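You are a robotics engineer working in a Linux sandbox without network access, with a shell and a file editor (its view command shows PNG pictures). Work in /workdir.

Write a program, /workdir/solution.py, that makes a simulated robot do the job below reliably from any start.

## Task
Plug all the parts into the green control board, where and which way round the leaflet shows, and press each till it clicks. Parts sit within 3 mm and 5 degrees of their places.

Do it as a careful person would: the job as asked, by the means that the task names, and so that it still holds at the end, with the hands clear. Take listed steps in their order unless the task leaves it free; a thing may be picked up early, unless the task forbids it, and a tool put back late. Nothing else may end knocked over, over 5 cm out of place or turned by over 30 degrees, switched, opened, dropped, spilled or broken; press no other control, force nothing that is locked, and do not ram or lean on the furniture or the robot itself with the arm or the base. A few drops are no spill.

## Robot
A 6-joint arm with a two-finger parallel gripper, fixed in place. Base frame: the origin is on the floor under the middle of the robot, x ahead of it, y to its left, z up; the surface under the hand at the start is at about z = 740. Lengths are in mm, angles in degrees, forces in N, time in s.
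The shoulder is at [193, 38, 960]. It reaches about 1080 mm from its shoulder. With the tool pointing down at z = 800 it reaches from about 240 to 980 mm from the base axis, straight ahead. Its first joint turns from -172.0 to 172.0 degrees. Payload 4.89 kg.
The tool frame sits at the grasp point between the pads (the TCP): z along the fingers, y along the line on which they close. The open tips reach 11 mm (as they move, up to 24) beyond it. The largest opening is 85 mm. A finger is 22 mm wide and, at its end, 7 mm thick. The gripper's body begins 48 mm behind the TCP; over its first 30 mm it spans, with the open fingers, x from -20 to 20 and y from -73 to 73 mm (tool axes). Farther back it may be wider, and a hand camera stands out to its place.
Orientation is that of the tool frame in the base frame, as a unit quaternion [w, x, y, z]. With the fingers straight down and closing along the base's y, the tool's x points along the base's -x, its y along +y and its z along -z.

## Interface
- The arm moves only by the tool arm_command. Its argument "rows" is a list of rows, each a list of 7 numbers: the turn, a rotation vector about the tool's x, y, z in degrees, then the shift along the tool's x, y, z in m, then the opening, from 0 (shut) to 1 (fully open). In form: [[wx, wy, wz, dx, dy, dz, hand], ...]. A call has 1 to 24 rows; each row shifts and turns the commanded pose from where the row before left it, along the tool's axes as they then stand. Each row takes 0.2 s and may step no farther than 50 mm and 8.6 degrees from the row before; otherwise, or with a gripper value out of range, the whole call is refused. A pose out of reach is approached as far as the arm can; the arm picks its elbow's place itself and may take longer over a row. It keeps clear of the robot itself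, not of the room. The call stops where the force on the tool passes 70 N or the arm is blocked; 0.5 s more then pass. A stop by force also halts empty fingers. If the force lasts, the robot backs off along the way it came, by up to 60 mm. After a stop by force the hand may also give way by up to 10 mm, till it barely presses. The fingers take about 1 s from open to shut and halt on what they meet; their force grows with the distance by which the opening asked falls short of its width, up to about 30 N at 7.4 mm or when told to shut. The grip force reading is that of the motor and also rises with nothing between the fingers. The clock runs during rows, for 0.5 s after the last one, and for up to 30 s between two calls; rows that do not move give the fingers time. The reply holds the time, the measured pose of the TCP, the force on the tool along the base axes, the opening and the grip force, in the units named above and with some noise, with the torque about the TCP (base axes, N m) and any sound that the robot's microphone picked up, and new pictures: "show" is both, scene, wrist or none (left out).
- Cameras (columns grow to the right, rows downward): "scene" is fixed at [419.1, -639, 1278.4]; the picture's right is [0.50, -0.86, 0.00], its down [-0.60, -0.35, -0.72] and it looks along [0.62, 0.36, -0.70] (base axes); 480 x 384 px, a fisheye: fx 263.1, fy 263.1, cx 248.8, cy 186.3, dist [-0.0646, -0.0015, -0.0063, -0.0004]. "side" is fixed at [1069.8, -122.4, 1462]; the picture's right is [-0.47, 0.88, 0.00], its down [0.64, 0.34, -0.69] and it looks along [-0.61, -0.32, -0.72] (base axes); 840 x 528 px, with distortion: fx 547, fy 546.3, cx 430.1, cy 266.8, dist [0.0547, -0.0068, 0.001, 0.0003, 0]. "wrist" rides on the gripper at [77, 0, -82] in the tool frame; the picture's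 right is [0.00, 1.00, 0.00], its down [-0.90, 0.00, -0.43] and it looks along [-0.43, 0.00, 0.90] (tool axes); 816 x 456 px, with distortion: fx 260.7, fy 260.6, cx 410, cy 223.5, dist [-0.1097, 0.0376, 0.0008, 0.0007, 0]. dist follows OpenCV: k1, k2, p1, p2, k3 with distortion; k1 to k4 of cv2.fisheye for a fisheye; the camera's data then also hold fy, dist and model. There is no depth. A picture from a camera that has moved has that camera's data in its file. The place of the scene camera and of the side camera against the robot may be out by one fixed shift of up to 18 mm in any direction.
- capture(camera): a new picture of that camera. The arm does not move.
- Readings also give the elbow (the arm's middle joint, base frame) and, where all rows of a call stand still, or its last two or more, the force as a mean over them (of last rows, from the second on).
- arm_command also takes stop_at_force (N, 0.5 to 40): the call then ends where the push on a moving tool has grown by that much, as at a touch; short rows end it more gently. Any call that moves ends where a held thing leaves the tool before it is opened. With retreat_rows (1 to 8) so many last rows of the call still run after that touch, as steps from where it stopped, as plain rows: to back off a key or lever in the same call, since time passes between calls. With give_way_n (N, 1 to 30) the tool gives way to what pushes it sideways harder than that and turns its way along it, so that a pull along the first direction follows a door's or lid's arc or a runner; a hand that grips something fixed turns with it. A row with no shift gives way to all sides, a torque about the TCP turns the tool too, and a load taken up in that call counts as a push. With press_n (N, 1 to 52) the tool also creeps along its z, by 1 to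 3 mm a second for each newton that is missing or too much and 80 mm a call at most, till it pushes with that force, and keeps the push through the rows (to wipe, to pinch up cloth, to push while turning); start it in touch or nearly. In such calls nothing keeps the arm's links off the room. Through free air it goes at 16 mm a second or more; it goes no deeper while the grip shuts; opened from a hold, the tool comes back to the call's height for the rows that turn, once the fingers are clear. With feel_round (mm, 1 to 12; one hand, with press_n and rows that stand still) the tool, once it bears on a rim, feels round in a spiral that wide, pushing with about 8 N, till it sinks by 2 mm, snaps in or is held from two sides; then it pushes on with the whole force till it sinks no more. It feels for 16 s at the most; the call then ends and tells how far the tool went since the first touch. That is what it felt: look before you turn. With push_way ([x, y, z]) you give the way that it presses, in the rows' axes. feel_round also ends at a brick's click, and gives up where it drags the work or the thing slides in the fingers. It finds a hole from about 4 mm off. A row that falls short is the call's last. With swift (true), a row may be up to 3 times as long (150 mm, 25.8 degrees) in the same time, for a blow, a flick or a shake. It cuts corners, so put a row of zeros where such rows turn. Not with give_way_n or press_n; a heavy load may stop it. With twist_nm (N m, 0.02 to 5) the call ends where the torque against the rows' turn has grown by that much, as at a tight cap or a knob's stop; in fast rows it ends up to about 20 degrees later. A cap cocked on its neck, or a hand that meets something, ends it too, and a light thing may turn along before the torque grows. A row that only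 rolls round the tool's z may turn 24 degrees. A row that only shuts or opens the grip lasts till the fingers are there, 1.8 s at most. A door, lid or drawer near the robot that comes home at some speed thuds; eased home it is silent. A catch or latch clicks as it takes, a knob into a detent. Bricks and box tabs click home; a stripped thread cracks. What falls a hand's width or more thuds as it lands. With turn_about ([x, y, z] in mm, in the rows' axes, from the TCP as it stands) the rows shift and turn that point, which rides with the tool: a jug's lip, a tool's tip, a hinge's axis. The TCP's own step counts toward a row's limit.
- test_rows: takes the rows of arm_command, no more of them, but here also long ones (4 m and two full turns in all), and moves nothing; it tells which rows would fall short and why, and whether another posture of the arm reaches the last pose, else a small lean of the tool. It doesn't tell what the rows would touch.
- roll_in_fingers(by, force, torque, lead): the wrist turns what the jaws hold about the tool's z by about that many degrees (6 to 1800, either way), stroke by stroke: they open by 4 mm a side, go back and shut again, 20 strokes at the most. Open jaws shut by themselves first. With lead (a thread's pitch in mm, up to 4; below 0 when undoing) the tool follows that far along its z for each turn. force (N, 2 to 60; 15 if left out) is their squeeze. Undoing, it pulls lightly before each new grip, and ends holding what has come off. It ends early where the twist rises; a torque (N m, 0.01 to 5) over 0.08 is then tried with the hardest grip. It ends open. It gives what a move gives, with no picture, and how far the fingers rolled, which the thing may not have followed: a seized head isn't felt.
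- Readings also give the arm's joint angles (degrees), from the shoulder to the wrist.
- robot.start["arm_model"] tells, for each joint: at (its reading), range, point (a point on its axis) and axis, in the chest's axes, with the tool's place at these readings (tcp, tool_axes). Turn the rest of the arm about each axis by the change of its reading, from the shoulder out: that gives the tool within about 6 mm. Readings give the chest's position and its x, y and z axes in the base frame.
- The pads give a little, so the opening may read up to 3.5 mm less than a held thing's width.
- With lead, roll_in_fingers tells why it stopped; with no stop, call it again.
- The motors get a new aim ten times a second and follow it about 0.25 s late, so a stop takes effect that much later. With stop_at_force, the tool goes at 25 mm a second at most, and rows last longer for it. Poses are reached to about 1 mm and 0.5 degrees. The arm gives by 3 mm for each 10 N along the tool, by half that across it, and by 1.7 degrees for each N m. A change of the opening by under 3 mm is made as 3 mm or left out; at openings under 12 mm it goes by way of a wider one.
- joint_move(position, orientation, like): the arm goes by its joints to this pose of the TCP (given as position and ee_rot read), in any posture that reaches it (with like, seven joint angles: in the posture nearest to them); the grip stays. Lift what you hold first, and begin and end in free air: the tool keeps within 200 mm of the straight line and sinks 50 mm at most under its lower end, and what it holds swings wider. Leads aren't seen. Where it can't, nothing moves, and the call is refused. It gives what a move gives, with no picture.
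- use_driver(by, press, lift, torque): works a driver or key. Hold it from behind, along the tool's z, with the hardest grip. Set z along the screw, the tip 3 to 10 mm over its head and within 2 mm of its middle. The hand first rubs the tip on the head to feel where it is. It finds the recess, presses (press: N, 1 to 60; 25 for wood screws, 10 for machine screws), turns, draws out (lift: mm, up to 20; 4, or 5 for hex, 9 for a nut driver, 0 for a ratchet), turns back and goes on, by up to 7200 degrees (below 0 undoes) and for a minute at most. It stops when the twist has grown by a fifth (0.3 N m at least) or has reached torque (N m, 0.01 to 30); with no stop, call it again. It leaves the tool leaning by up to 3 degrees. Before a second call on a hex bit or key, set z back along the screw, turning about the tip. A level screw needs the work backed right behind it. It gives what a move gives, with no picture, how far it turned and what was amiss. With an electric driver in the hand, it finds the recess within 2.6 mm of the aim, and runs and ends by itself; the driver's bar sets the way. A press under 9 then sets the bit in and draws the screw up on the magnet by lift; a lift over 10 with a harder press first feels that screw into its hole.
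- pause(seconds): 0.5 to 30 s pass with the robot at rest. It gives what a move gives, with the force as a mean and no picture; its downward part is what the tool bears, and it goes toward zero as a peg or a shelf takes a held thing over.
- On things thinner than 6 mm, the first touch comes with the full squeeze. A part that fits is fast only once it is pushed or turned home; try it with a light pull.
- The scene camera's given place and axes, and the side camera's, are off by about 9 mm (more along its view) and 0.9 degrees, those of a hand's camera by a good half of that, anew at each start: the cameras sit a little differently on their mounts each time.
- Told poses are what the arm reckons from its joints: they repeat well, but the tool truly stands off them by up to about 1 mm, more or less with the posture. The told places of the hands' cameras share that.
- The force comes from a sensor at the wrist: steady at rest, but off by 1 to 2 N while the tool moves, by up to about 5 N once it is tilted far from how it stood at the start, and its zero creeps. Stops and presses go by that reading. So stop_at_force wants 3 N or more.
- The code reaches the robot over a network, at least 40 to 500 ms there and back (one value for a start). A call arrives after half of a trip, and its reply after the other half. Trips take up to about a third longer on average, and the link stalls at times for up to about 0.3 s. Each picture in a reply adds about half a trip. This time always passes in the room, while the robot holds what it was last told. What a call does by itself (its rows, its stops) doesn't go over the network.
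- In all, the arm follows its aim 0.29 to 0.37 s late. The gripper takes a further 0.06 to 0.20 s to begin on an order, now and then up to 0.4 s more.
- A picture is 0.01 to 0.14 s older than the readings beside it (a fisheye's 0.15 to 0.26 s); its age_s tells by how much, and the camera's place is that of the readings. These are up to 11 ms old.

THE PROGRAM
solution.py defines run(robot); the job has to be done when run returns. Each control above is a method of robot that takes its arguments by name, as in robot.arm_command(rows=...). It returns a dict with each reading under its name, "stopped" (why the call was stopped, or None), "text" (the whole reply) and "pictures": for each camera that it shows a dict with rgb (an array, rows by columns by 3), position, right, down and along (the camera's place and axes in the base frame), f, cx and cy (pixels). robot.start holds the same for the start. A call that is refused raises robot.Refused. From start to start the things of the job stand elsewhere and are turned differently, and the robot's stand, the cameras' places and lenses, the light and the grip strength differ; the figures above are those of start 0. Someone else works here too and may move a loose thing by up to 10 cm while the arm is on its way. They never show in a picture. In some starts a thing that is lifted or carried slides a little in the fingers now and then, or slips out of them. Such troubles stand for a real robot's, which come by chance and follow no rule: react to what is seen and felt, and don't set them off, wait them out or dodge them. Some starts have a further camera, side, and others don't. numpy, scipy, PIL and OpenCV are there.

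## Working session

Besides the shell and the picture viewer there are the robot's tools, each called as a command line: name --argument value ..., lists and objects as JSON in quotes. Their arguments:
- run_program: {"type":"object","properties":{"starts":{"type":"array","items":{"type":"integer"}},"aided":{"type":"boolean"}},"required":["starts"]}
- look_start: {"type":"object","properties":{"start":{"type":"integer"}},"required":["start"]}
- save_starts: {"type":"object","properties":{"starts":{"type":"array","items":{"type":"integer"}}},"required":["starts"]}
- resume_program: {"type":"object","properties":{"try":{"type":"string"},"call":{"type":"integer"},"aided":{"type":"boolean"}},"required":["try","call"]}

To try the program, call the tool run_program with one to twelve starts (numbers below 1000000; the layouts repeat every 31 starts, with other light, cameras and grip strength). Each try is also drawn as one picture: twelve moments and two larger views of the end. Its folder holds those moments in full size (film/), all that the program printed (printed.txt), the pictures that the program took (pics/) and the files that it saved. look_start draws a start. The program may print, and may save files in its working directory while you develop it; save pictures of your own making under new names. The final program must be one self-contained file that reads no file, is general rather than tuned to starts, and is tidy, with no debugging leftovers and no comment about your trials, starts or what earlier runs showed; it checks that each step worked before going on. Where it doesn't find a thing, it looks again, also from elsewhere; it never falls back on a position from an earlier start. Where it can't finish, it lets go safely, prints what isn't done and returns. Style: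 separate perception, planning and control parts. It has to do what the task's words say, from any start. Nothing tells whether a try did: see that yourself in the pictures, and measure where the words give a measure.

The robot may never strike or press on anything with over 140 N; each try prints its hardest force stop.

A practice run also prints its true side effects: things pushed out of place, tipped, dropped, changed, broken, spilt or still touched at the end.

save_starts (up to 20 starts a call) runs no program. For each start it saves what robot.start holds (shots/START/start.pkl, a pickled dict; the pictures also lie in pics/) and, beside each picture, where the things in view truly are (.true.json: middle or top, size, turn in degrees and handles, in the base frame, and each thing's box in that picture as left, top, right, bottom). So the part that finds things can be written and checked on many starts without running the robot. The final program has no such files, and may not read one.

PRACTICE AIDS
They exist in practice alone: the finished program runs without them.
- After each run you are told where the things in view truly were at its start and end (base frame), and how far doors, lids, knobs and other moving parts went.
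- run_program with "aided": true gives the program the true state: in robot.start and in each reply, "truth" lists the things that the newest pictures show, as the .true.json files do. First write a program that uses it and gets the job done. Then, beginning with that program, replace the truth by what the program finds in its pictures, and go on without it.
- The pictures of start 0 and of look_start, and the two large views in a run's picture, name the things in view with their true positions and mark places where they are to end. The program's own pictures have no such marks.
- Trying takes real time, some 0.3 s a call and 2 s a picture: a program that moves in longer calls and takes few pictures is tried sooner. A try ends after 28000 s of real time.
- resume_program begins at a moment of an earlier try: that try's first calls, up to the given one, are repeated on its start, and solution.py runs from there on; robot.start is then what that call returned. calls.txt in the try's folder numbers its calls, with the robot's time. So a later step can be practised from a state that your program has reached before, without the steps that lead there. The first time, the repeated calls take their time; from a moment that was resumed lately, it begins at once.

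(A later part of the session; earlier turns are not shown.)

```bash
cd /workdir && sed -n 1,420p src/c_perception.py
```

```text
# ======================================================================================
# Perception: colours and outlines of the models, matched against pictures
# ======================================================================================

MISMATCH = 5.0           # the most that one pixel of the wrong colour can cost
SHADES = {"table": (0.4, 0.2), "wood": (0.4, 0.25), "black": (1.4, 0.3), "silver": (0.8, 0.35),
          "white": (0.45, 0.2)}  # spread of the log of the brightness, downward and upward
GROUND = [COLOURS.index("table"), COLOURS.index("wood")]


@cache
def colour_table():
    """How unlikely each colour of the palette is to look like this, in any shade and glare."""
    levels = ((np.arange(64, dtype=np.float32) + 0.5) / 4) ** 2
    seen = np.stack(np.meshgrid(levels, levels, levels, indexing="ij"), -1)
    level = seen.mean(-1)
    tint = seen - level[..., None]
    table = np.empty((*level.shape, len(COLOURS)), np.float32)
    for index, (name, colour) in enumerate(PALETTE.items()):
        own_level, own_tint = np.mean(colour), np.subtract(colour, np.mean(colour))
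        shade = level / own_level
        if norm(own_tint) > 12:
            shade = np.clip(tint @ own_tint / (own_tint @ own_tint), 0.02, shade)
        elif name == "black":
            shade = np.minimum(shade, 1.1)
        darker, lighter = SHADES.get(name, (0.65, 0.22))
        misfit = norm(tint - shade[..., None] * own_tint, axis=-1) / (2.0 + 0.03 * level)
        table[..., index] = (misfit ** 2 / 2 + (level - shade * own_level) / 18
                             + (np.log(shade) / np.where(shade < 1, darker, lighter)) ** 2 / 2)
    return np.minimum(table, MISMATCH)


def colour_costs(colours):
    cells = (np.sqrt(colours.clip(0, 255)) * 4).astype(int)
    return colour_table()[cells[..., 0], cells[..., 1], cells[..., 2]]


class Camera:
    """What is learnt of a camera: how it truly sits on its mount, and its colour balance."""

    def __init__(self):
        self.correction = np.eye(4)
        self.gain = np.array([0.85, 0.95, 0.88])

    def view(self, picture, opening=None, scene=None):
        view = View(self, picture, opening)
        if scene is not None and scene.board is not None:
            self._balance(view, scene)
        burnt = (view.rgb.max(-1) > 248) & (view.rgb.min(-1) > 205)
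        view.rgb *= np.float32(self.gain)
        view.rgb[burnt] = view.rgb[burnt].max(-1, keepdims=True)
        return view

    def _balance(self, view, scene):
        """Set the gains so that the bench round the board looks as in the palette."""
        points = np.array(list(product(range(-300, 301, 6), range(-300, 301, 6), [0])))
        points = apply(scene.bench, points[(np.abs(points) > (125, 95, 0)).any(1)])
        if scene.leaflet is not None:
            points = points[apply(inverse(scene.leaflet), points)[:, 1] < -10]
        colours, seen = view.sample(points[None])
        balanced = colours[seen] * self.gain
        grey = colours[seen][np.ptp(balanced, axis=1) < 0.22 * balanced.mean(1)]
        if len(grey) > 150:
            level = grey.mean(1)
            usual = np.abs(level / np.percentile(level, 62) - 1) < 0.07
            self.gain = np.divide(PALETTE["table"], np.median(grey[usual], 0))


class View:
    """One picture with its camera's pose; for the wrist camera, with the hand masked out."""

    def __init__(self, camera, picture, opening):
        self.camera, self.lens = camera, Lens(picture)
        self.rgb = picture["rgb"].astype(np.float32)
        left, _, right = np.linalg.svd(np.array([picture[k] for k in ("right", "down", "along")]).T)
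        self.told = pose(left @ right, picture["position"])
        self.free = np.zeros(self.rgb.shape[:2], np.uint8)
        self.free[2:-2, 2:-2] = 1
        if opening is not None:
            fingers = finger(opening)
            for solid in [*fingers, *[s.moved(turn("z", 180)) for s in fingers], *PALM[:1]]:
                pixels = self.pixels(apply(self.tool, Shape([solid], 4).edge_samples[0]))
                pixels = pixels[pixels[:, 0] > -1e3]
                if len(pixels):
                    cv2.fillConvexPoly(self.free, cv2.convexHull(np.int32(pixels + 0.5)), 0)
            self.free = cv2.erode(self.free, np.ones((3, 3), np.uint8))

    @property
    def pose(self):
        return self.told @ self.camera.correction

    @property
    def tool(self):
        return self.told @ inverse(CAMERA)

    @property
    def origin(self):
        return self.pose[:3, 3]

    def pixels(self, points):
        return self.lens.project(apply(inverse(self.pose), points))

    def read(self, pixels):
        """Colours at a grid of pixels, and which of them show the room and not the hand."""
        columns, rows = np.float32(pixels[..., 0]), np.float32(pixels[..., 1])
        return (cv2.remap(self.rgb, columns, rows, cv2.INTER_CUBIC).clip(0),
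                cv2.remap(self.free, columns, rows, cv2.INTER_NEAREST) > 0)

    def sample(self, points):
        return self.read(self.pixels(points))

    def flat(self, frame, half_size, cell):
        """The picture laid onto the frame's plane z = 0: rows run along its y, columns along x."""
        x, y = np.meshgrid(*[np.arange(-round(half / cell), round(half / cell) + 1) * cell
                             for half in np.broadcast_to(half_size, 2)])
        return self.sample(apply(frame, np.stack([x, y, 0 * x], -1)))

    def shows(self, point, radius):
        """The share of a level ring round the point that is in view."""
        angles = np.linspace(0, 2 * np.pi, 12, endpoint=False)
        return self.sample((point + radius * np.c_[np.cos(angles), np.sin(angles), 0 * angles])[None])[1].mean()

    def resolution(self, point):
        return self.lens.focal[0] / norm(point - self.origin)


def first_hits(things, origin, points):
    """For the rays through the points: the distance to the nearest thing, and its colour."""
    rays = unit(points - origin)
    depths, colours = np.full(len(rays), np.inf), np.full(len(rays), GROUND[0])
    for shape, at in things:
        centre = apply(at, shape.middle) - origin
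        near = np.flatnonzero(norm(np.cross(rays, centre), axis=1) < shape.radius)
        if len(near):
            depth, solid = shape.cast(apply(inverse(at), origin), rays[near] @ at[:3, :3])
            closer = depth < depths[near]
            depths[near[closer]], colours[near[closer]] = depth[closer], shape.colours[solid[closer]]
    return depths, colours


def hidden(points, view, things, depth):
    """Which points lie more than depth behind one of the things."""
    return first_hits(things, view.origin, points)[0] < norm(points - view.origin, axis=1) - depth


# ---- flat things: the board, the leaflet and the holder ----

def mosaic(views, frame, half_size, cell, feature):
    """The mean over the views of a feature of the colours on a plane; 0 where none shows it."""
    total, count = 0.0, 1e-6
    for view in views:
        colours, seen = view.flat(frame, half_size, cell)
        total, count = total + feature(colours) * seen[..., None], count + seen[..., None]
    return np.float32(total / count)


def match_flat(image, template, cell, yaws, x_range, y_range):
    """The best score of a template on a mosaic, and its pose there, turned about the middle."""
    middle = (np.array(image.shape[1::-1]) - 1) / 2
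    half = (np.array(template.shape[1::-1]) - 1) / 2
    low = np.array([x_range[0], y_range[0]]) / cell - half
    size = np.int32(np.array([x_range[1], y_range[1]]) / cell + half - low + 1)
    best = (-np.inf, None)
    for yaw in yaws:
        rotation = turn("z", yaw)[:2, :2]
        turned = cv2.warpAffine(image, np.c_[rotation, middle + rotation @ low], size,
                                flags=cv2.INTER_LINEAR | cv2.WARP_INVERSE_MAP)
        _, score, _, where = cv2.minMaxLoc(cv2.matchTemplate(turned, template, cv2.TM_CCORR))
        if score > best[0]:
            best = (score, turn("z", yaw) @ shift(*(low + half + where) * cell))
    return best


def top_view(shape, half_size, cell):
    """The colour of the shape at each cell, seen from above; the bench's where it isn't."""
    x, y = np.meshgrid(*[np.arange(-round(h / cell), round(h / cell) + 1) * cell for h in half_size])
    _, colours = first_hits([(shape, np.eye(4))], np.array([0, 0, 5e3]), np.c_[x.flat, y.flat, 0 * x.ravel()])
    return colours.reshape(x.shape)


def share(mask):
    return np.float32(mask / mask.sum())


def brightness(colours):
    """Log of the brightness of grey things, as against the bench; 0 for coloured ones."""
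    level = colours.mean(-1, keepdims=True) + 1
    grey = np.ptp(colours, axis=-1, keepdims=True) < 0.22 * level
    return np.log(level / PALETTE["table"][0]).clip(-0.5, 0.45) * grey


def find_boards(views, centre, reach):
    """(score, pose) of what looks like the board within reach of a point, best first."""
    def green_and_dark(colours):
        red, green, blue = np.moveaxis(colours + 8, -1, 0)
        greenness = np.clip((green / np.maximum(red, 0.9 * blue) - 1.12) / 0.25, 0, 1)
        return np.stack([greenness, -np.log(green / 70).clip(-0.9, 0.2)], -1)

    cell = 3.0
    frame = shift(*centre[:2], BENCH_HEIGHT + BOARD_HEIGHT)
    image = mosaic(views, frame, reach + 200, cell, green_and_dark)
    colours = top_view(BOARD, (135, 105), cell)
    print_, sockets = (colours == COLOURS.index(name) for name in ("pcb", "black"))
    round_it = np.isin(colours, [GROUND[0], COLOURS.index("silver")])
    template = np.dstack([share(print_) - share(round_it), share(sockets) - share(print_)])
    density = cv2.blur(image[..., 0], (45, 45)) - cv2.blur(image[..., 0], (101, 101))
    found = []
    for _ in range(4):
        _, _, _, where = cv2.minMaxLoc(density)
        cv2.circle(density, where, 45, -1.0, -1)
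        window = np.dstack([cv2.getRectSubPix(np.ascontiguousarray(layer), (141, 141), where)
                            for layer in np.moveaxis(image, -1, 0)])
        score, at = match_flat(window, template, cell, range(0, 360, 3), (-45, 45), (-45, 45))
        found.append((score, frame @ shift(*(np.array(where) - (len(image) - 1) / 2) * cell) @ at))
    return sorted(found, key=lambda item: -item[0])


def find_leaflet(views, scene):
    """Score and pose of the leaflet, by its long white lower edge that faces the board."""
    cell = 3.0
    x, y = np.meshgrid(np.arange(-80, 81) * cell, np.arange(-24, 25) * cell)
    across = np.abs(x) < LEAFLET_WIDTH / 2
    template = (share(across & (y > 0) & (y < 14)) - share(across & (y < 0) & (y > -14))
                + 0.5 * share(across & (y > 45)) - 0.5 * share(across & (y < -14) & (y > -40))
                + 0.15 * share(across & (y > 0) & (y < 25)) - 0.15 * share(~across & (y > 0) & (y < 25)))
    image = mosaic(views, scene.bench, 540, cell, brightness)
    score, at = match_flat(image, template, cell, np.arange(0, 360, 1.5), (-150, 150), (90, 300))
    return score, scene.bench @ at


def find_holder(views, scene):
    """Score and pose of the white holder strip, with its x along the leaflet's."""
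    cell = 2.0
    frame = scene.leaflet.copy()
    frame[:3, 3] = scene.bench[:3, 3] + (0, 0, 5)
    x, y = np.meshgrid(np.arange(-62, 63) * cell, np.arange(-17, 18) * cell)
    inside = (np.abs(x) < HOLDER.high[0]) & (np.abs(y) < HOLDER.high[1])
    ends = np.abs(x) > HOLDER.high[0] - 14
    template = (share(inside) - share(~inside)
                + 0.3 * share(inside & ends) - 0.3 * share(~inside & ends & (np.abs(y) < 20)))
    image = mosaic(views, frame, 440, cell, brightness)
    rows, columns = np.mgrid[:len(image), :len(image)] * cell - 440
    points = apply(frame, np.stack([columns, rows, 0 * rows], -1))
    image[apply(inverse(scene.leaflet), points)[..., 1] > -10] = 0
    image[(np.abs(apply(inverse(scene.board), points)[..., :2]) < (112, 82)).all(-1)] = 0
    score, at = match_flat(image, template, cell, np.arange(-90, 90, 1.5), (-240, 240), (-300, 300))
    return score, frame @ at @ shift(z=-5)


def find_bench_edges(views, scene):
    """(normal, offset, overhang) of the lines at which the bench ends.

    Parts may lie up to the overhang beyond one: farther where a wooden table adjoins the bench.
    """
    def surfaces(colours):
        bench, wood = np.moveaxis(colour_costs(colours)[..., GROUND] < 2, -1, 0)
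        return np.stack([0.5 - bench, wood], -1)

    cell, reach, band = 5.0, 560, 6
    votes = mosaic(views, scene.bench, reach, cell, surfaces).reshape(-1, 2)
    steps = np.arange(-reach, reach + 1, cell)
    points = apply(scene.bench, [(x, y, 0) for y, x in product(steps, steps)])
    counted = scene.is_open(points)
    points, votes = points[counted], votes[counted]
    normals = turn("z", np.arange(0, 360, 1.0))[:, :3, 0]
    edges = []
    for _ in range(3):
        rings = np.int32((normals @ (points - scene.bench[:3, 3]).T).clip(0, reach) / cell)
        beyond, area = (np.array([np.bincount(row, weights, len(steps))[::-1].cumsum()[::-1] for row in rings])
                        for weights in (votes[:, 0], np.abs(votes[:, 0])))
        lengths = 2 * cell / band * (beyond - np.maximum(np.roll(beyond, band, 1), np.roll(beyond, -band, 1)))
        lengths[(beyond < 0.3 * area) | (np.abs(np.arange(len(steps)) * cell - 300) > 190)] = 0
        best, ring = np.unravel_index(lengths.argmax(), lengths.shape)
        if lengths.max() < 150:
            break
        outside = rings[best] >= ring
        edges.append((normals[best], normals[best] @ scene.bench[:3, 3] + ring * cell,
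                      110.0 if votes[outside, 1].mean() > 0.5 else 15.0))
        points, votes = points[~outside], votes[~outside]
    return edges


# ---- the board's print, which fixes its pose and the camera's mount ----

LETTER_WIDTHS = {"I": 0.278, "M": 0.833, **dict.fromkeys("FLTZ", 0.611),
                 **dict.fromkeys("EPSVY", 0.667), **dict.fromkeys("ABCDNRU", 0.722),
                 **dict.fromkeys("GO", 0.778)}
PRINT_CELL = 0.25


@cache
def print_template(text):
    """The text in bold capitals, in the cells and the row order of View.flat."""
    em, fine = 7.55, 16
    width, height, stroke = sum(LETTER_WIDTHS[c] for c in text) * em, 0.688 * em, 0.135 * em
    size = np.round((np.array([width, height]) / 2 + 1.5) / PRINT_CELL).astype(int) * 2 + 1
    canvas = np.zeros(size[::-1] * int(fine * PRINT_CELL), np.uint8)
    left = -width / 2
    for letter in text:
        glyph = cv2.putText(np.zeros((400, 400), np.uint8), letter, (50, 300),
                            cv2.FONT_HERSHEY_SIMPLEX, 10, 255)
        dots = np.argwhere(glyph)[:, ::-1]
        dots = (dots - dots.min(0) + 0.5) / (np.ptp(dots, axis=0) + 1)
        advance = LETTER_WIDTHS[letter] * em
        inset = (0.015 if letter in "AVYT" else 0.055) * em + stroke / 2
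        dots = dots * (advance - 2 * inset, stroke - height) + (left + inset, (height - stroke) / 2)
        for dot in dots * fine + np.array(canvas.shape[::-1]) / 2 - 0.5:
            cv2.circle(canvas, np.int32(dot * 16), int(stroke * fine * 8), 255, -1, shift=4)
        left += advance
    return cv2.GaussianBlur(np.float32(cv2.resize(canvas, size, interpolation=cv2.INTER_AREA)), (0, 0), 1)


def read_labels(view, board, reach, things=()):
    """Points of the board's print, in its frame, and the pixels at which the view shows them."""
    points, pixels = [], []
    for text, x, y in LABELS:
        template = print_template(text)
        half = (np.array(template.shape[::-1]) - 1) / 2 * PRINT_CELL
        frame = board @ shift(x, y)
        outline = apply(frame, list(product(np.linspace(1.5 - half[0], half[0] - 1.5, 7), (-2, 2), [0])))
        clear = (view.sample(outline[None])[1] & ~hidden(outline, view, things, 2)).mean()
        if view.resolution(frame[:3, 3]) < 0.9 or clear < 0.3:
            continue
        patch = view.flat(frame, half + reach, PRINT_CELL)[0][..., 0].copy()
        scores = cv2.matchTemplate(patch, template, cv2.TM_CCOEFF_NORMED)
        _, score, _, (column, row) = cv2.minMaxLoc(scores)
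        inside = 0 < column < scores.shape[1] - 1 and 0 < row < len(scores) - 1
        if inside and score > (0.68 if clear == 1 else 0.8):
            peak = np.add((column, row), (vertex(*scores[row, column - 1:column + 2]),
                                          vertex(*scores[row - 1:row + 2, column])))
            points.append((x, y, 0))
            pixels.append(view.pixels(apply(frame, [*(peak * PRINT_CELL - reach), 0])))
    return np.reshape(points, (-1, 3)), np.reshape(pixels, (-1, 2))


def vertex(before, peak, after):
    """Where a parabola through three values, one step apart, has its top."""
    return 0.5 * (before - after) / np.minimum(before + after - 2 * peak, -1e-9)


def register_board(views, board, reach, things, calibrate=False):
    """The board's pose from its print, and how many labels agree.

    To calibrate is to find the board's height and the camera's mount as well.
    """
    camera, height = views[0].camera, board[2, 3]
    for radius in (reach, 2.0):
        sightings = [(view, *read_labels(view, board, radius, things)) for view in views]
        agreeing = sum(len(points) for _, points, _ in sightings)
        if not agreeing:
            break

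        def misses(values):
            at, mount = board @ twist([0, 0, *values[:4]]), camera.correction
            if calibrate:
                mount = twist(values[4:])
            return np.vstack([view.lens.project(apply(inverse(view.told @ mount) @ at, points)) - pixels
                              for view, points, pixels in sightings])

        doubts = [reach / 5, reach, reach] + ([10, 0.7, 0.7, 0.7, 6, 6, 8] if calibrate else [0.7])
        start = np.r_[np.zeros(4), untwist(camera.correction)][:len(doubts)]
        values = solve_robustly(lambda v: np.r_[misses(v).ravel() / 0.3, v / doubts], start, 20,
                                exact=len(doubts))
        agreeing = int((norm(misses(values), axis=1) < 1.5).sum())
        board = board @ twist([0, 0, *values[:4]])
        if calibrate:
            camera.correction, height = twist(values[4:]), board[2, 3]
    return shift(z=height - board[2, 3]) @ board, agreeing


# ---- solid things: poses from colours, then from outlines ----

@dataclass
class Trace:
    """Points on a shape's edges, and what a view shows of those edges."""

    points: np.ndarray       # in the shape's frame
    pixels: np.ndarray       # where the edge was found
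    normals: np.ndarray      # of the edge in the picture
    weights: np.ndarray      # how clearly it was found
    contrasts: np.ndarray    # how clearly it should show

    def misses(self, lens, shape_in_camera):
        return ((lens.project(apply(shape_in_camera, self.points)) - self.pixels) * self.normals).sum(1)


def trace_outline(shape, at, view, reach, things):
    """Look for the shape's visible colour edges up to reach pixels aside of where they should be."""
    origin = apply(inverse(at), view.origin)
    points, tangents = shape.edge_samples
    sights = points - origin
    sides = np.cross(tangents, unit(sights))
    keep = (norm(sides, axis=1) > 0.3) & (shape.cast(origin, unit(sights))[0] > norm(sights, axis=1) - 0.15)
    points, tangents, sides = points[keep], tangents[keep], unit(sides[keep])
    colours = []
    for side in (-0.25, 0.25):
        depth, solid = shape.cast(origin, unit(points + side * sides - origin))
        colours.append(np.where(np.isfinite(depth), shape.colours[solid], -1))
    world = apply(at, points)
    keep = (colours[0] != colours[1]) & ~hidden(world, view, things, 4)
    keep &= view.sample(world[None])[1][0] if len(world) else False
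    if not keep.any():
        return Trace(*[np.zeros((0, *size)) for size in ([3], [2], [2], [], [])])
    points, colours = points[keep], np.array(colours)[:, keep]
    pixels = view.pixels(world[keep])
    along = unit(view.pixels(apply(at, points + 0.1 * tangents[keep])) - pixels)
    normals = along[:, ::-1] * (-1, 1)
    aside = view.pixels(apply(at, points + 0.1 * sides[keep])) - pixels
    normals *= np.sign((aside * normals).sum(1))[:, None]

    steps = np.arange(-reach - 2, reach + 2.1, 0.5)
    lines = pixels[:, None] + steps[:, None] * normals[:, None]
    profile = np.mean([view.read(lines + step * along[:, None])[0] for step in (-0.8, 0, 0.8)], 0)
    slope = norm(profile[:, 2:] - profile[:, :-2], axis=-1)
    slope = (slope[:, 1:-3] + 2 * slope[:, 2:-2] + slope[:, 3:-1]) / 4
    likeness = np.exp(-0.5 * colour_costs(profile))
    rows = np.arange(len(points))
    inner = likeness[rows, :, colours.max(0)]
```

```bash
cd /workdir && sed -n 420,810p src/c_perception.py
```

```text
    inner = likeness[rows, :, colours.max(0)]
    before, after = (np.where(colour[:, None] < 0, 1.15 - inner, likeness[rows, :, colour])
                     for colour in colours)
    strength = slope[:, 1:-1] / (slope[:, 1:-1] + 30) * np.sqrt(before[:, 1:-7] * after[:, 7:-1])
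    strength *= (slope[:, 1:-1] >= slope[:, 2:]) & (slope[:, 1:-1] > slope[:, :-2])
    strength *= view.read(lines)[1][:, 4:-4]
    best = (strength * np.exp(-(steps[4:-4] / (1.3 * reach)) ** 2)).argmax(1)
    weights = np.clip((strength[rows, best] - 0.05) / 0.22, 0, 1)
    offsets = steps[4 + best] + 0.5 * vertex(*(slope[rows, best + k] for k in range(3))).clip(-1, 1)
    shades = np.array(list(PALETTE.values()))[np.maximum(colours, GROUND[0])]
    contrasts = np.clip(norm(shades[0] - shades[1], axis=1) / 110, 0.25, 1) ** 2
    return Trace(points, pixels + offsets[:, None] * normals, normals, weights, contrasts)


def refine(shape, at, views, doubts, things=(), axes=np.eye(3), reaches=(5, 3, 2, 1.5)):
    """Fit a pose to the outlines in the views.

    The doubts tell how far it may turn about and move along the given axes.
    """
    pivot = pose(axes, apply(at, shape.middle))
    local = inverse(pivot) @ at
    values = np.zeros(6)
    for reach in reaches:
        traces = [(view.lens, inverse(view.pose) @ pivot,
                   trace_outline(shape, pivot @ twist(values) @ local, view, reach, things))
                  for view in views]

        def residuals(candidate):
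            moved = twist(candidate) @ local
            misses = [trace.misses(lens, to_camera @ moved) * trace.weights for lens, to_camera, trace in traces]
            return np.concatenate([np.concatenate(misses) / (0.3 * reach), 3 * candidate / doubts])

        values = solve_robustly(residuals, values, 4, 1.0, exact=6)
    return pivot @ twist(values) @ local


def outline_support(shape, at, view, things):
    """The shares of the outline and of its faint edges that the view confirms, and their points.

    The outline may be shifted a little as a whole, as the arm knows its own place only so well.
    """
    trace = trace_outline(shape, at, view, 2.5, things)
    misses = trace.misses(view.lens, inverse(view.pose) @ at)
    shifts = np.array(list(product(np.arange(-1.2, 1.3, 0.4), repeat=2)))
    hits = np.exp(-((misses + shifts @ trace.normals.T) / 1.1) ** 2) * np.minimum(2 * trace.weights, 1)
    hits = hits[(hits @ trace.contrasts).argmax()]
    faint = hits[trace.contrasts < 0.4]
    return (hits @ trace.contrasts / (trace.contrasts.sum() + 1e-6),
            (faint.sum() + 4) / (len(faint) + 10), len(misses))


class Patch:
    """The colours that a view shows round a point, as evidence for something new there."""

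    def __init__(self, view, centre, half_size, cell, things):
        self.origin, self.centre, self.cell = view.origin, centre, cell
        sight = unit(centre - view.origin)
        right = unit(np.cross(view.pose[:3, 1], sight))
        self.axes = np.array([right, np.cross(sight, right)])
        self.half = int(np.ceil(half_size / cell))
        steps = np.arange(-self.half, self.half + 1) * cell
        self.points = centre + np.stack(np.meshgrid(steps, steps), -1) @ self.axes
        colours, self.seen = view.sample(self.points)
        self.costs = colour_costs(colours)
        self.depths, known = (values.reshape(self.seen.shape) for values in
                              first_hits(things, self.origin, self.points.reshape(-1, 3)))
        self.gains = (ground_costs(self.costs, known, 2.5 / cell)[..., None] - self.costs) * self.seen[..., None]

    def draw(self, shape, at, points):
        """Depth and colour (-1 where it misses) of the shape along the rays through the points."""
        rays = unit(points.reshape(-1, 3) - self.origin) @ at[:3, :3]
        depth, solid = shape.cast(apply(inverse(at), self.origin), rays)
        return depth, np.where(np.isfinite(depth), shape.colours[solid], -1)

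    def search(self, shape, poses):
        """For poses centred on the patch: the evidence at the best shift, and that shift."""
        size = int(np.ceil(shape.radius / self.cell))
        inner = slice(self.half - size, self.half + size + 1)
        drawn = np.array([self.draw(shape, at, self.points[inner, inner])[1] for at in poses])
        scores = 0
        for colour in np.unique(shape.colours):
            windows = np.lib.stride_tricks.sliding_window_view(self.gains[..., colour], (2 * size + 1,) * 2)
            scores = scores + np.float32(drawn == colour) @ windows.reshape(len(windows) ** 2, -1).T
        rows, columns = np.divmod(scores.argmax(1), len(windows))
        return scores.max(1) * self.cell ** 2, (np.c_[columns, rows] - inner.start) * self.cell @ self.axes

    def weigh(self, shape, at):
        """The evidence for the shape at this pose, and the share of its colours that match."""
        depth, colours = self.draw(shape, at, self.points)
        shown = np.flatnonzero((colours >= 0) & self.seen.ravel() & (depth < self.depths.ravel() + 4))
        gains, costs = (values.reshape(-1, len(COLOURS))[shown, colours[shown]]
                        for values in (self.gains, self.costs))
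        return gains.sum() * self.cell ** 2, (1 - costs / MISMATCH).sum() / max(len(shown), 1)


def ground_costs(costs, known, slack):
    """How unlike the bench, or the known things within slack cells, each pixel is."""
    ground = np.minimum(costs[..., GROUND[0]], costs[..., GROUND[1]] + 0.7)
    kernel = np.ones((2 * int(slack) + 1,) * 2, np.uint8)
    for colour in np.unique(known):
        near = cv2.dilate(np.uint8(known == colour), kernel) > 0
        ground = np.where(near, np.minimum(ground, costs[..., colour]), ground)
    return ground


@dataclass
class Verdict:
    evidence: float          # for the part as against the background, in mm squared
    colour: float            # share of its area that has the right colour
    outline: float           # share of its outline that is found, by contrast
    score: float             # by which rival poses and kinds are ranked

    @property
    def quality(self):
        return self.colour * self.outline

    @property
    def convincing(self):
        return self.quality > 0.22 and self.evidence > 180


def judge(shape, at, views, things):
    """How well the views bear out a shape at a pose; those spoilt by glare or shade count less."""
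    middle = apply(at, shape.middle)
    evidence, colour, outline, faint, count, resolution = np.transpose([
        (*Patch(view, middle, shape.radius, 0.8, things).weigh(shape, at),
         *outline_support(shape, at, view, things), view.resolution(middle)) for view in views])
    weights = count * resolution * (0.1 + colour * outline) ** 1.5 + 1e-6
    scores = np.maximum(evidence, 1) * (0.15 + colour * outline) * (1 + faint)
    return Verdict(*np.average([evidence, colour, outline], 1, weights), np.average(scores, 0, resolution))


# ---- loose parts ----

MAP_CELL = 1.5


def compare_with_scene(view, scene, height):
    """For a map at this height over the bench: its points, and what the view shows at them.

    The masks tell where it shows the bare bench, something known, and something unknown.
    """
    frame = scene.bench @ shift(z=height)
    colours, seen = view.flat(frame, WORK_RADIUS, MAP_CELL)
    steps = (np.arange(len(seen)) - len(seen) // 2) * MAP_CELL
    points = apply(frame, np.stack([*np.meshgrid(steps, steps), np.zeros(seen.shape)], -1))
    seen &= scene.is_open(points) & (norm(points - view.origin, axis=-1) < view.lens.focal[0] / 0.5)
    known = np.full(seen.shape, GROUND[0])
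    known[seen] = first_hits(scene.things(), view.origin, points[seen])[1]
    costs = colour_costs(colours)
    telling = [i for i, name in enumerate(COLOURS) if name not in ("silver", "white", "pcb")]
    unknown = seen & (ground_costs(costs, known, 2) - costs[..., telling].min(-1) > 1.2)
    bare = seen & (known == GROUND[0]) & (costs[..., GROUND[0]] < 2)
    return points, bare, seen & (known != GROUND[0]), unknown


def find_spots(view, scene):
    """(strength, point) of the places where something lies that isn't yet accounted for."""
    def blurred(mask, sigma):
        return cv2.GaussianBlur(np.float32(mask), (0, 0), sigma / MAP_CELL)

    points, bare, known, unknown = compare_with_scene(view, scene, 8)
    response = (blurred(unknown, 5) - 0.6 * blurred(unknown, 15)) * (blurred(bare | known, 20) > 0.22)
    peaks = (response == cv2.dilate(response, np.ones((13, 13)))) & (response > 0.25)
    return sorted(zip(response[peaks], points[peaks]), key=lambda spot: -spot[0])


def find_clutter(views, scene):
    """Points over the leads and whatever else lies on the bench, besides the known things."""
    votes = 0.0
    for view in views:
        points, bare, known, unknown = compare_with_scene(view, scene, 2)
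        unknown &= cv2.dilate(np.uint8(known), np.ones((7, 7), np.uint8)) == 0
        votes = votes + (1.0 * unknown - (bare & ~unknown)) / norm(points - view.origin, axis=-1) ** 3
    return points[votes > 0] + 3 * UP


def find_bench_points(scene):
    """A grid over the span of the board and the parts, well away from the bench's edges."""
    span = np.vstack([apply(scene.board, BOARD.corners), *[part.middle for part in scene.loose]])
    sides = ConvexHull(span[:, :2]).equations
    points = apply(scene.bench, list(product(range(-400, 401, 15), range(-400, 401, 15), [0])))
    points = points[(points[:, :2] @ sides[:, :2].T + sides[:, 2] < 10).all(1)]
    for normal, offset, overhang in scene.edges:
        points = points[points @ normal < offset - (30 if overhang > 50 else 55)]
    return points


def best_views(views, point, count):
    """The views that show the point best."""
    def worth(view):
        return view.shows(point, 22) ** 2 * view.resolution(point) * unit(view.origin - point)[2]
    return sorted((view for view in views if view.shows(point, 10) > 0.6), key=worth, reverse=True)[:count]


def levels_under(point, scene):
    """The heights over the bench on which a part at this point may lie."""
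    x, y, _ = np.abs(apply(inverse(scene.board), point))
    if x < 125 and y < 95:
        return [BOARD_HEIGHT + 3] * bool(x < 105 and y < 75) + [5.0] * bool(x > 95 or y > 65)
    if scene.holder is not None and (np.abs(apply(inverse(scene.holder), point)[:2]) < (128, 38)).all():
        return [3.0]
    return [0.0]


def guess_poses(kind, patch, floor, any_tilt):
    """(evidence, pose) for the ways in which the kind could lie on the floor in the patch."""
    shape = kind.shape
    attitudes = [rest for rest, _ in kind.rests]
    if any_tilt:
        attitudes = [turn("x", tilt) @ turn("z", roll) for tilt in np.arange(0, 181, 22.5)
                     for roll in np.arange(0, 360 / kind.symmetry, 22.5 / max(np.sin(np.radians(tilt)), 0.01))]
    turns = np.array([turn("z", yaw) @ attitude for attitude in attitudes for yaw in range(0, 360, 15)])
    turns[:, :3, 3] = 0
    middles = spread(turns, shape.middle[None])[:, 0]
    heights = floor + middles[:, 2] - spread(turns, shape.corners)[..., 2].min(1)

    def placed(targets):
        sights = targets - patch.origin
        poses = turns.copy()
        poses[:, :3, 3] = patch.origin + sights * ((heights - patch.origin[2]) / sights[..., 2])[:, None] - middles
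        return poses

    evidence, shifts = patch.search(shape, placed(patch.centre))
    poses, guesses = placed(patch.centre + shifts), []
    for index in np.argsort(-evidence)[:150]:
        if len(guesses) < 8 and all(turn_between(kind, poses[index], other) > 35 for _, other in guesses):
            guesses.append((evidence[index], poses[index]))
    return guesses


def turn_between(kind, first, second):
    """The angle between two poses of a part, but for turns that make no difference to it."""
    traces = [np.trace(first[:3, :3].T @ (second @ twin)[:3, :3]) for twin in kind.twins]
    return np.degrees(np.arccos(np.clip((max(traces) - 1) / 2, -1, 1)))


def overlap(first, second):
    """The share of one part's edges that lie well inside the other part, whichever is more."""
    return max((b.kind.shape.distance(apply(inverse(b.pose) @ a.pose, a.kind.shape.edge_samples[0])) < -0.5).mean()
               for a, b in ((first, second), (second, first)))


def lies_flat(kind, at, scene):
    """Whether a part at this pose is on the bare bench, in one of its ways to rest."""
    lowest = apply(at, kind.shape.corners)[:, 2].min() - scene.bench[2, 3]
    return (levels_under(apply(at, kind.shape.middle), scene) == [0.0] and abs(lowest) < 1.5
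            and level_out(kind, at, 0, 4) is not at)


def settle(kind, at, views, scene, things, reaches=(5, 3, 2, 1.5)):
    """Refine the pose of a part: in the holder, flat on the bench, or anyhow on something else."""
    if scene.is_pocketed(kind, at):
        return refine(kind.shape, at, views, (5, 2, 3, 1, 1, 0.5), things, at[:3, :3], reaches)
    doubts = (20, 20, 30, 15, 15, 10)
    flat = lies_flat(kind, at, scene)
    if flat:
        at, doubts = level_out(kind, at, scene.bench[2, 3], 4), (0.4, 0.4, 30, 15, 15, 0.4)
    fitted = refine(kind.shape, at, views, doubts, things, reaches=reaches)
    if kind.symmetry > 2:
        fitted = fitted @ turn("z", -untwist(inverse(at) @ fitted)[2])
    return level_out(kind, fitted, scene.bench[2, 3], 4) if flat else fitted


def level_out(kind, at, floor, limit):
    """The nearest pose in which the part rests on the floor, if it is within limit degrees."""
    ups = np.array([(rest @ twin)[2, :3] for rest, _ in kind.rests for twin in kind.twins])
    up = ups[(ups @ at[2, :3]).argmax()]
    if up @ at[2, :3] < np.cos(np.radians(limit)):
        return at
    righting = pose(Rotation.align_vectors([UP], [at[:3, :3] @ up])[0].as_matrix())
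    at = turned_about(apply(at, kind.shape.middle), righting) @ at
    return shift(z=floor - apply(at, kind.shape.corners)[:, 2].min()) @ at


def identify(point, views, kinds, scene, without=None, any_tilt=False):
    """The part of one of these kinds that best explains the views at a point, or None."""
    views = best_views(views, point, 3)
    if not views:
        return None
    things = scene.things(without)
    guesses = []
    for kind in kinds:
        patch = Patch(views[0], point, kind.shape.radius + 16, kind.shape.radius / 15, things)
        marked = patch.gains[..., [COLOURS.index(name) for name in kind.mark]].max(-1) > 1.2
        if marked.sum() * patch.cell ** 2 > 10:
            for level in levels_under(point, scene):
                found = guess_poses(kind, patch, scene.bench[2, 3] + level, any_tilt)
                guesses += [(evidence, kind, at) for evidence, at in found[:8 if len(kinds) == 1 else 3]]
    guesses.sort(key=lambda guess: -guess[0])
    return likeliest(fit_part(kind, at, views, scene, things) for evidence, kind, at in guesses[:8]
                     if evidence > max(100.0, 0.6 * guesses[0][0]))


def likeliest(parts):
    return max(filter(None, parts), key=lambda part: part.verdict.score, default=None)


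def fit_part(kind, at, views, scene, things):
    at = settle(kind, at, views, scene, things)
    verdict = judge(kind.shape, at, views, things)
    if kind.dot and at[2, 2] > 0.7:
        verdict.score *= 0.7 + 0.7 * np.mean([shows_gold(view, apply(at, kind.dot)) for view in views])
    return Part(kind, at, views, verdict)


def shows_gold(view, point):
    costs = colour_costs(view.flat(shift(*point), 2, 0.5)[0])
    return costs[..., [COLOURS.index("gold"), COLOURS.index("yellow")]].min() < 3


def polish(part, scene, things):
    """Fit again from poses turned a little, as long as that gives a better fit."""
    for _ in range(4):
        axes = "z" if lies_flat(part.kind, part.pose, scene) else "xyz"
        poses = [turned_about(part.middle, turn(axis, angle)) @ part.pose
                 for axis in axes for angle in (-12, -6, 6, 12)]
        best = likeliest(fit_part(part.kind, at, part.views, scene, things) for at in poses)
        if best.verdict.score < 1.03 * part.verdict.score:
            break
        part = best
    return part


# ---- a part in the hand ----

def edge_field(view):
    """The edges in a view, as complex numbers: doubled direction, and clearness up to 1."""
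    image = cv2.GaussianBlur(np.sqrt(view.rgb), (0, 0), 0.6)
    slopes = cv2.Sobel(image, cv2.CV_32F, 1, 0) + 1j * cv2.Sobel(image, cv2.CV_32F, 0, 1)
    return (slopes ** 2).sum(-1) / ((np.abs(slopes) ** 2).sum(-1) + 16) * view.free


class Imprint:
    """The edges that a part showed when it had just been grasped, to tell later how it has slid."""

    def __init__(self, shape, in_tool, view):
        at = view.tool @ in_tool
        corners = view.pixels(apply(at, shape.corners))
        low = np.maximum(np.int32(corners.min(0)) - 3, 0)
        high = np.minimum(np.int32(corners.max(0)) + 4, view.lens.size)
        pixels = np.stack(np.meshgrid(*map(np.arange, low, high)), -1)
        rays = view.lens.rays(pixels) @ view.pose[:3, :3].T
        depths = first_hits([(shape, at)], view.origin, view.origin + rays.reshape(-1, 3))[0]
        depths = cv2.erode(depths.reshape(rays.shape[:2]).clip(0, 1e3), np.ones((4, 4)))
        edges = edge_field(view)[pixels[..., 1], pixels[..., 0]]
        chosen = (depths < 999) & (np.abs(edges) > 0.25) & (pixels[..., 0] % 2 == 0)
        self.points = apply(inverse(view.tool), view.origin + rays[chosen] * depths[chosen, None])
        self.edges, self.in_tool = edges[chosen], in_tool
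        self.middle, self.up = apply(in_tool, shape.middle), view.tool[2, :3]

    def locate(self, view):
        """The part's pose in the tool's frame now, and how well the view agrees with that.

        Between the pads it can turn about the tool's y, and slide across or along the line of
        sight. Where the view leaves a doubt, the slide is taken to be downward.
        """
        along = unit((self.middle - CAMERA[:3, 3]) * (1, 0, 1))
        across = np.cross((0, 1, 0), along)
        up = unit((self.up + view.tool[2, :3]) * (1, 0, 1))
        best = np.zeros(3)
        for steps, counts in (((10, 0.5, 3), (3, 30, 4)), ((2, 0.15, 0.7), (4, 8, 4))):
            ranges = [np.arange(-count, count + 1) * step for step, count in zip(steps, counts)]
            trials = best + np.array(list(product(*ranges)))
            slides = shift(*self.middle) @ turn("y", trials[:, 0]) @ shift(*-self.middle)
            moves = trials[:, 1:] @ [across, along]
            slides[:, :3, 3] += moves
            scores = self.agreement(view, slides)
            oddness = 0.012 * np.hypot(0.4 * moves @ up, norm(np.cross(moves, up), axis=1))
            chosen = (scores - oddness - 0.012 * np.abs(trials[:, 0])).argmax()
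            best = trials[chosen]
        return slides[chosen] @ self.in_tool, scores[chosen]

    def agreement(self, view, slides):
        """For each slide, how well the view shows the edges again; 1 if just as they were."""
        field = edge_field(view)
        field = np.float32(np.dstack([field.real, field.imag]))
        scores = []
        for first in range(0, len(slides), 500):
            to_camera = inverse(view.pose) @ view.tool @ slides[first:first + 500]
            pixels = np.float32(view.lens.project(spread(to_camera, self.points)))
            found = cv2.remap(field, pixels[..., 0], pixels[..., 1], cv2.INTER_LINEAR)
            scores.append(found[..., 0] @ self.edges.real + found[..., 1] @ self.edges.imag)
        return np.concatenate(scores) / (np.abs(self.edges) ** 2).sum()
```

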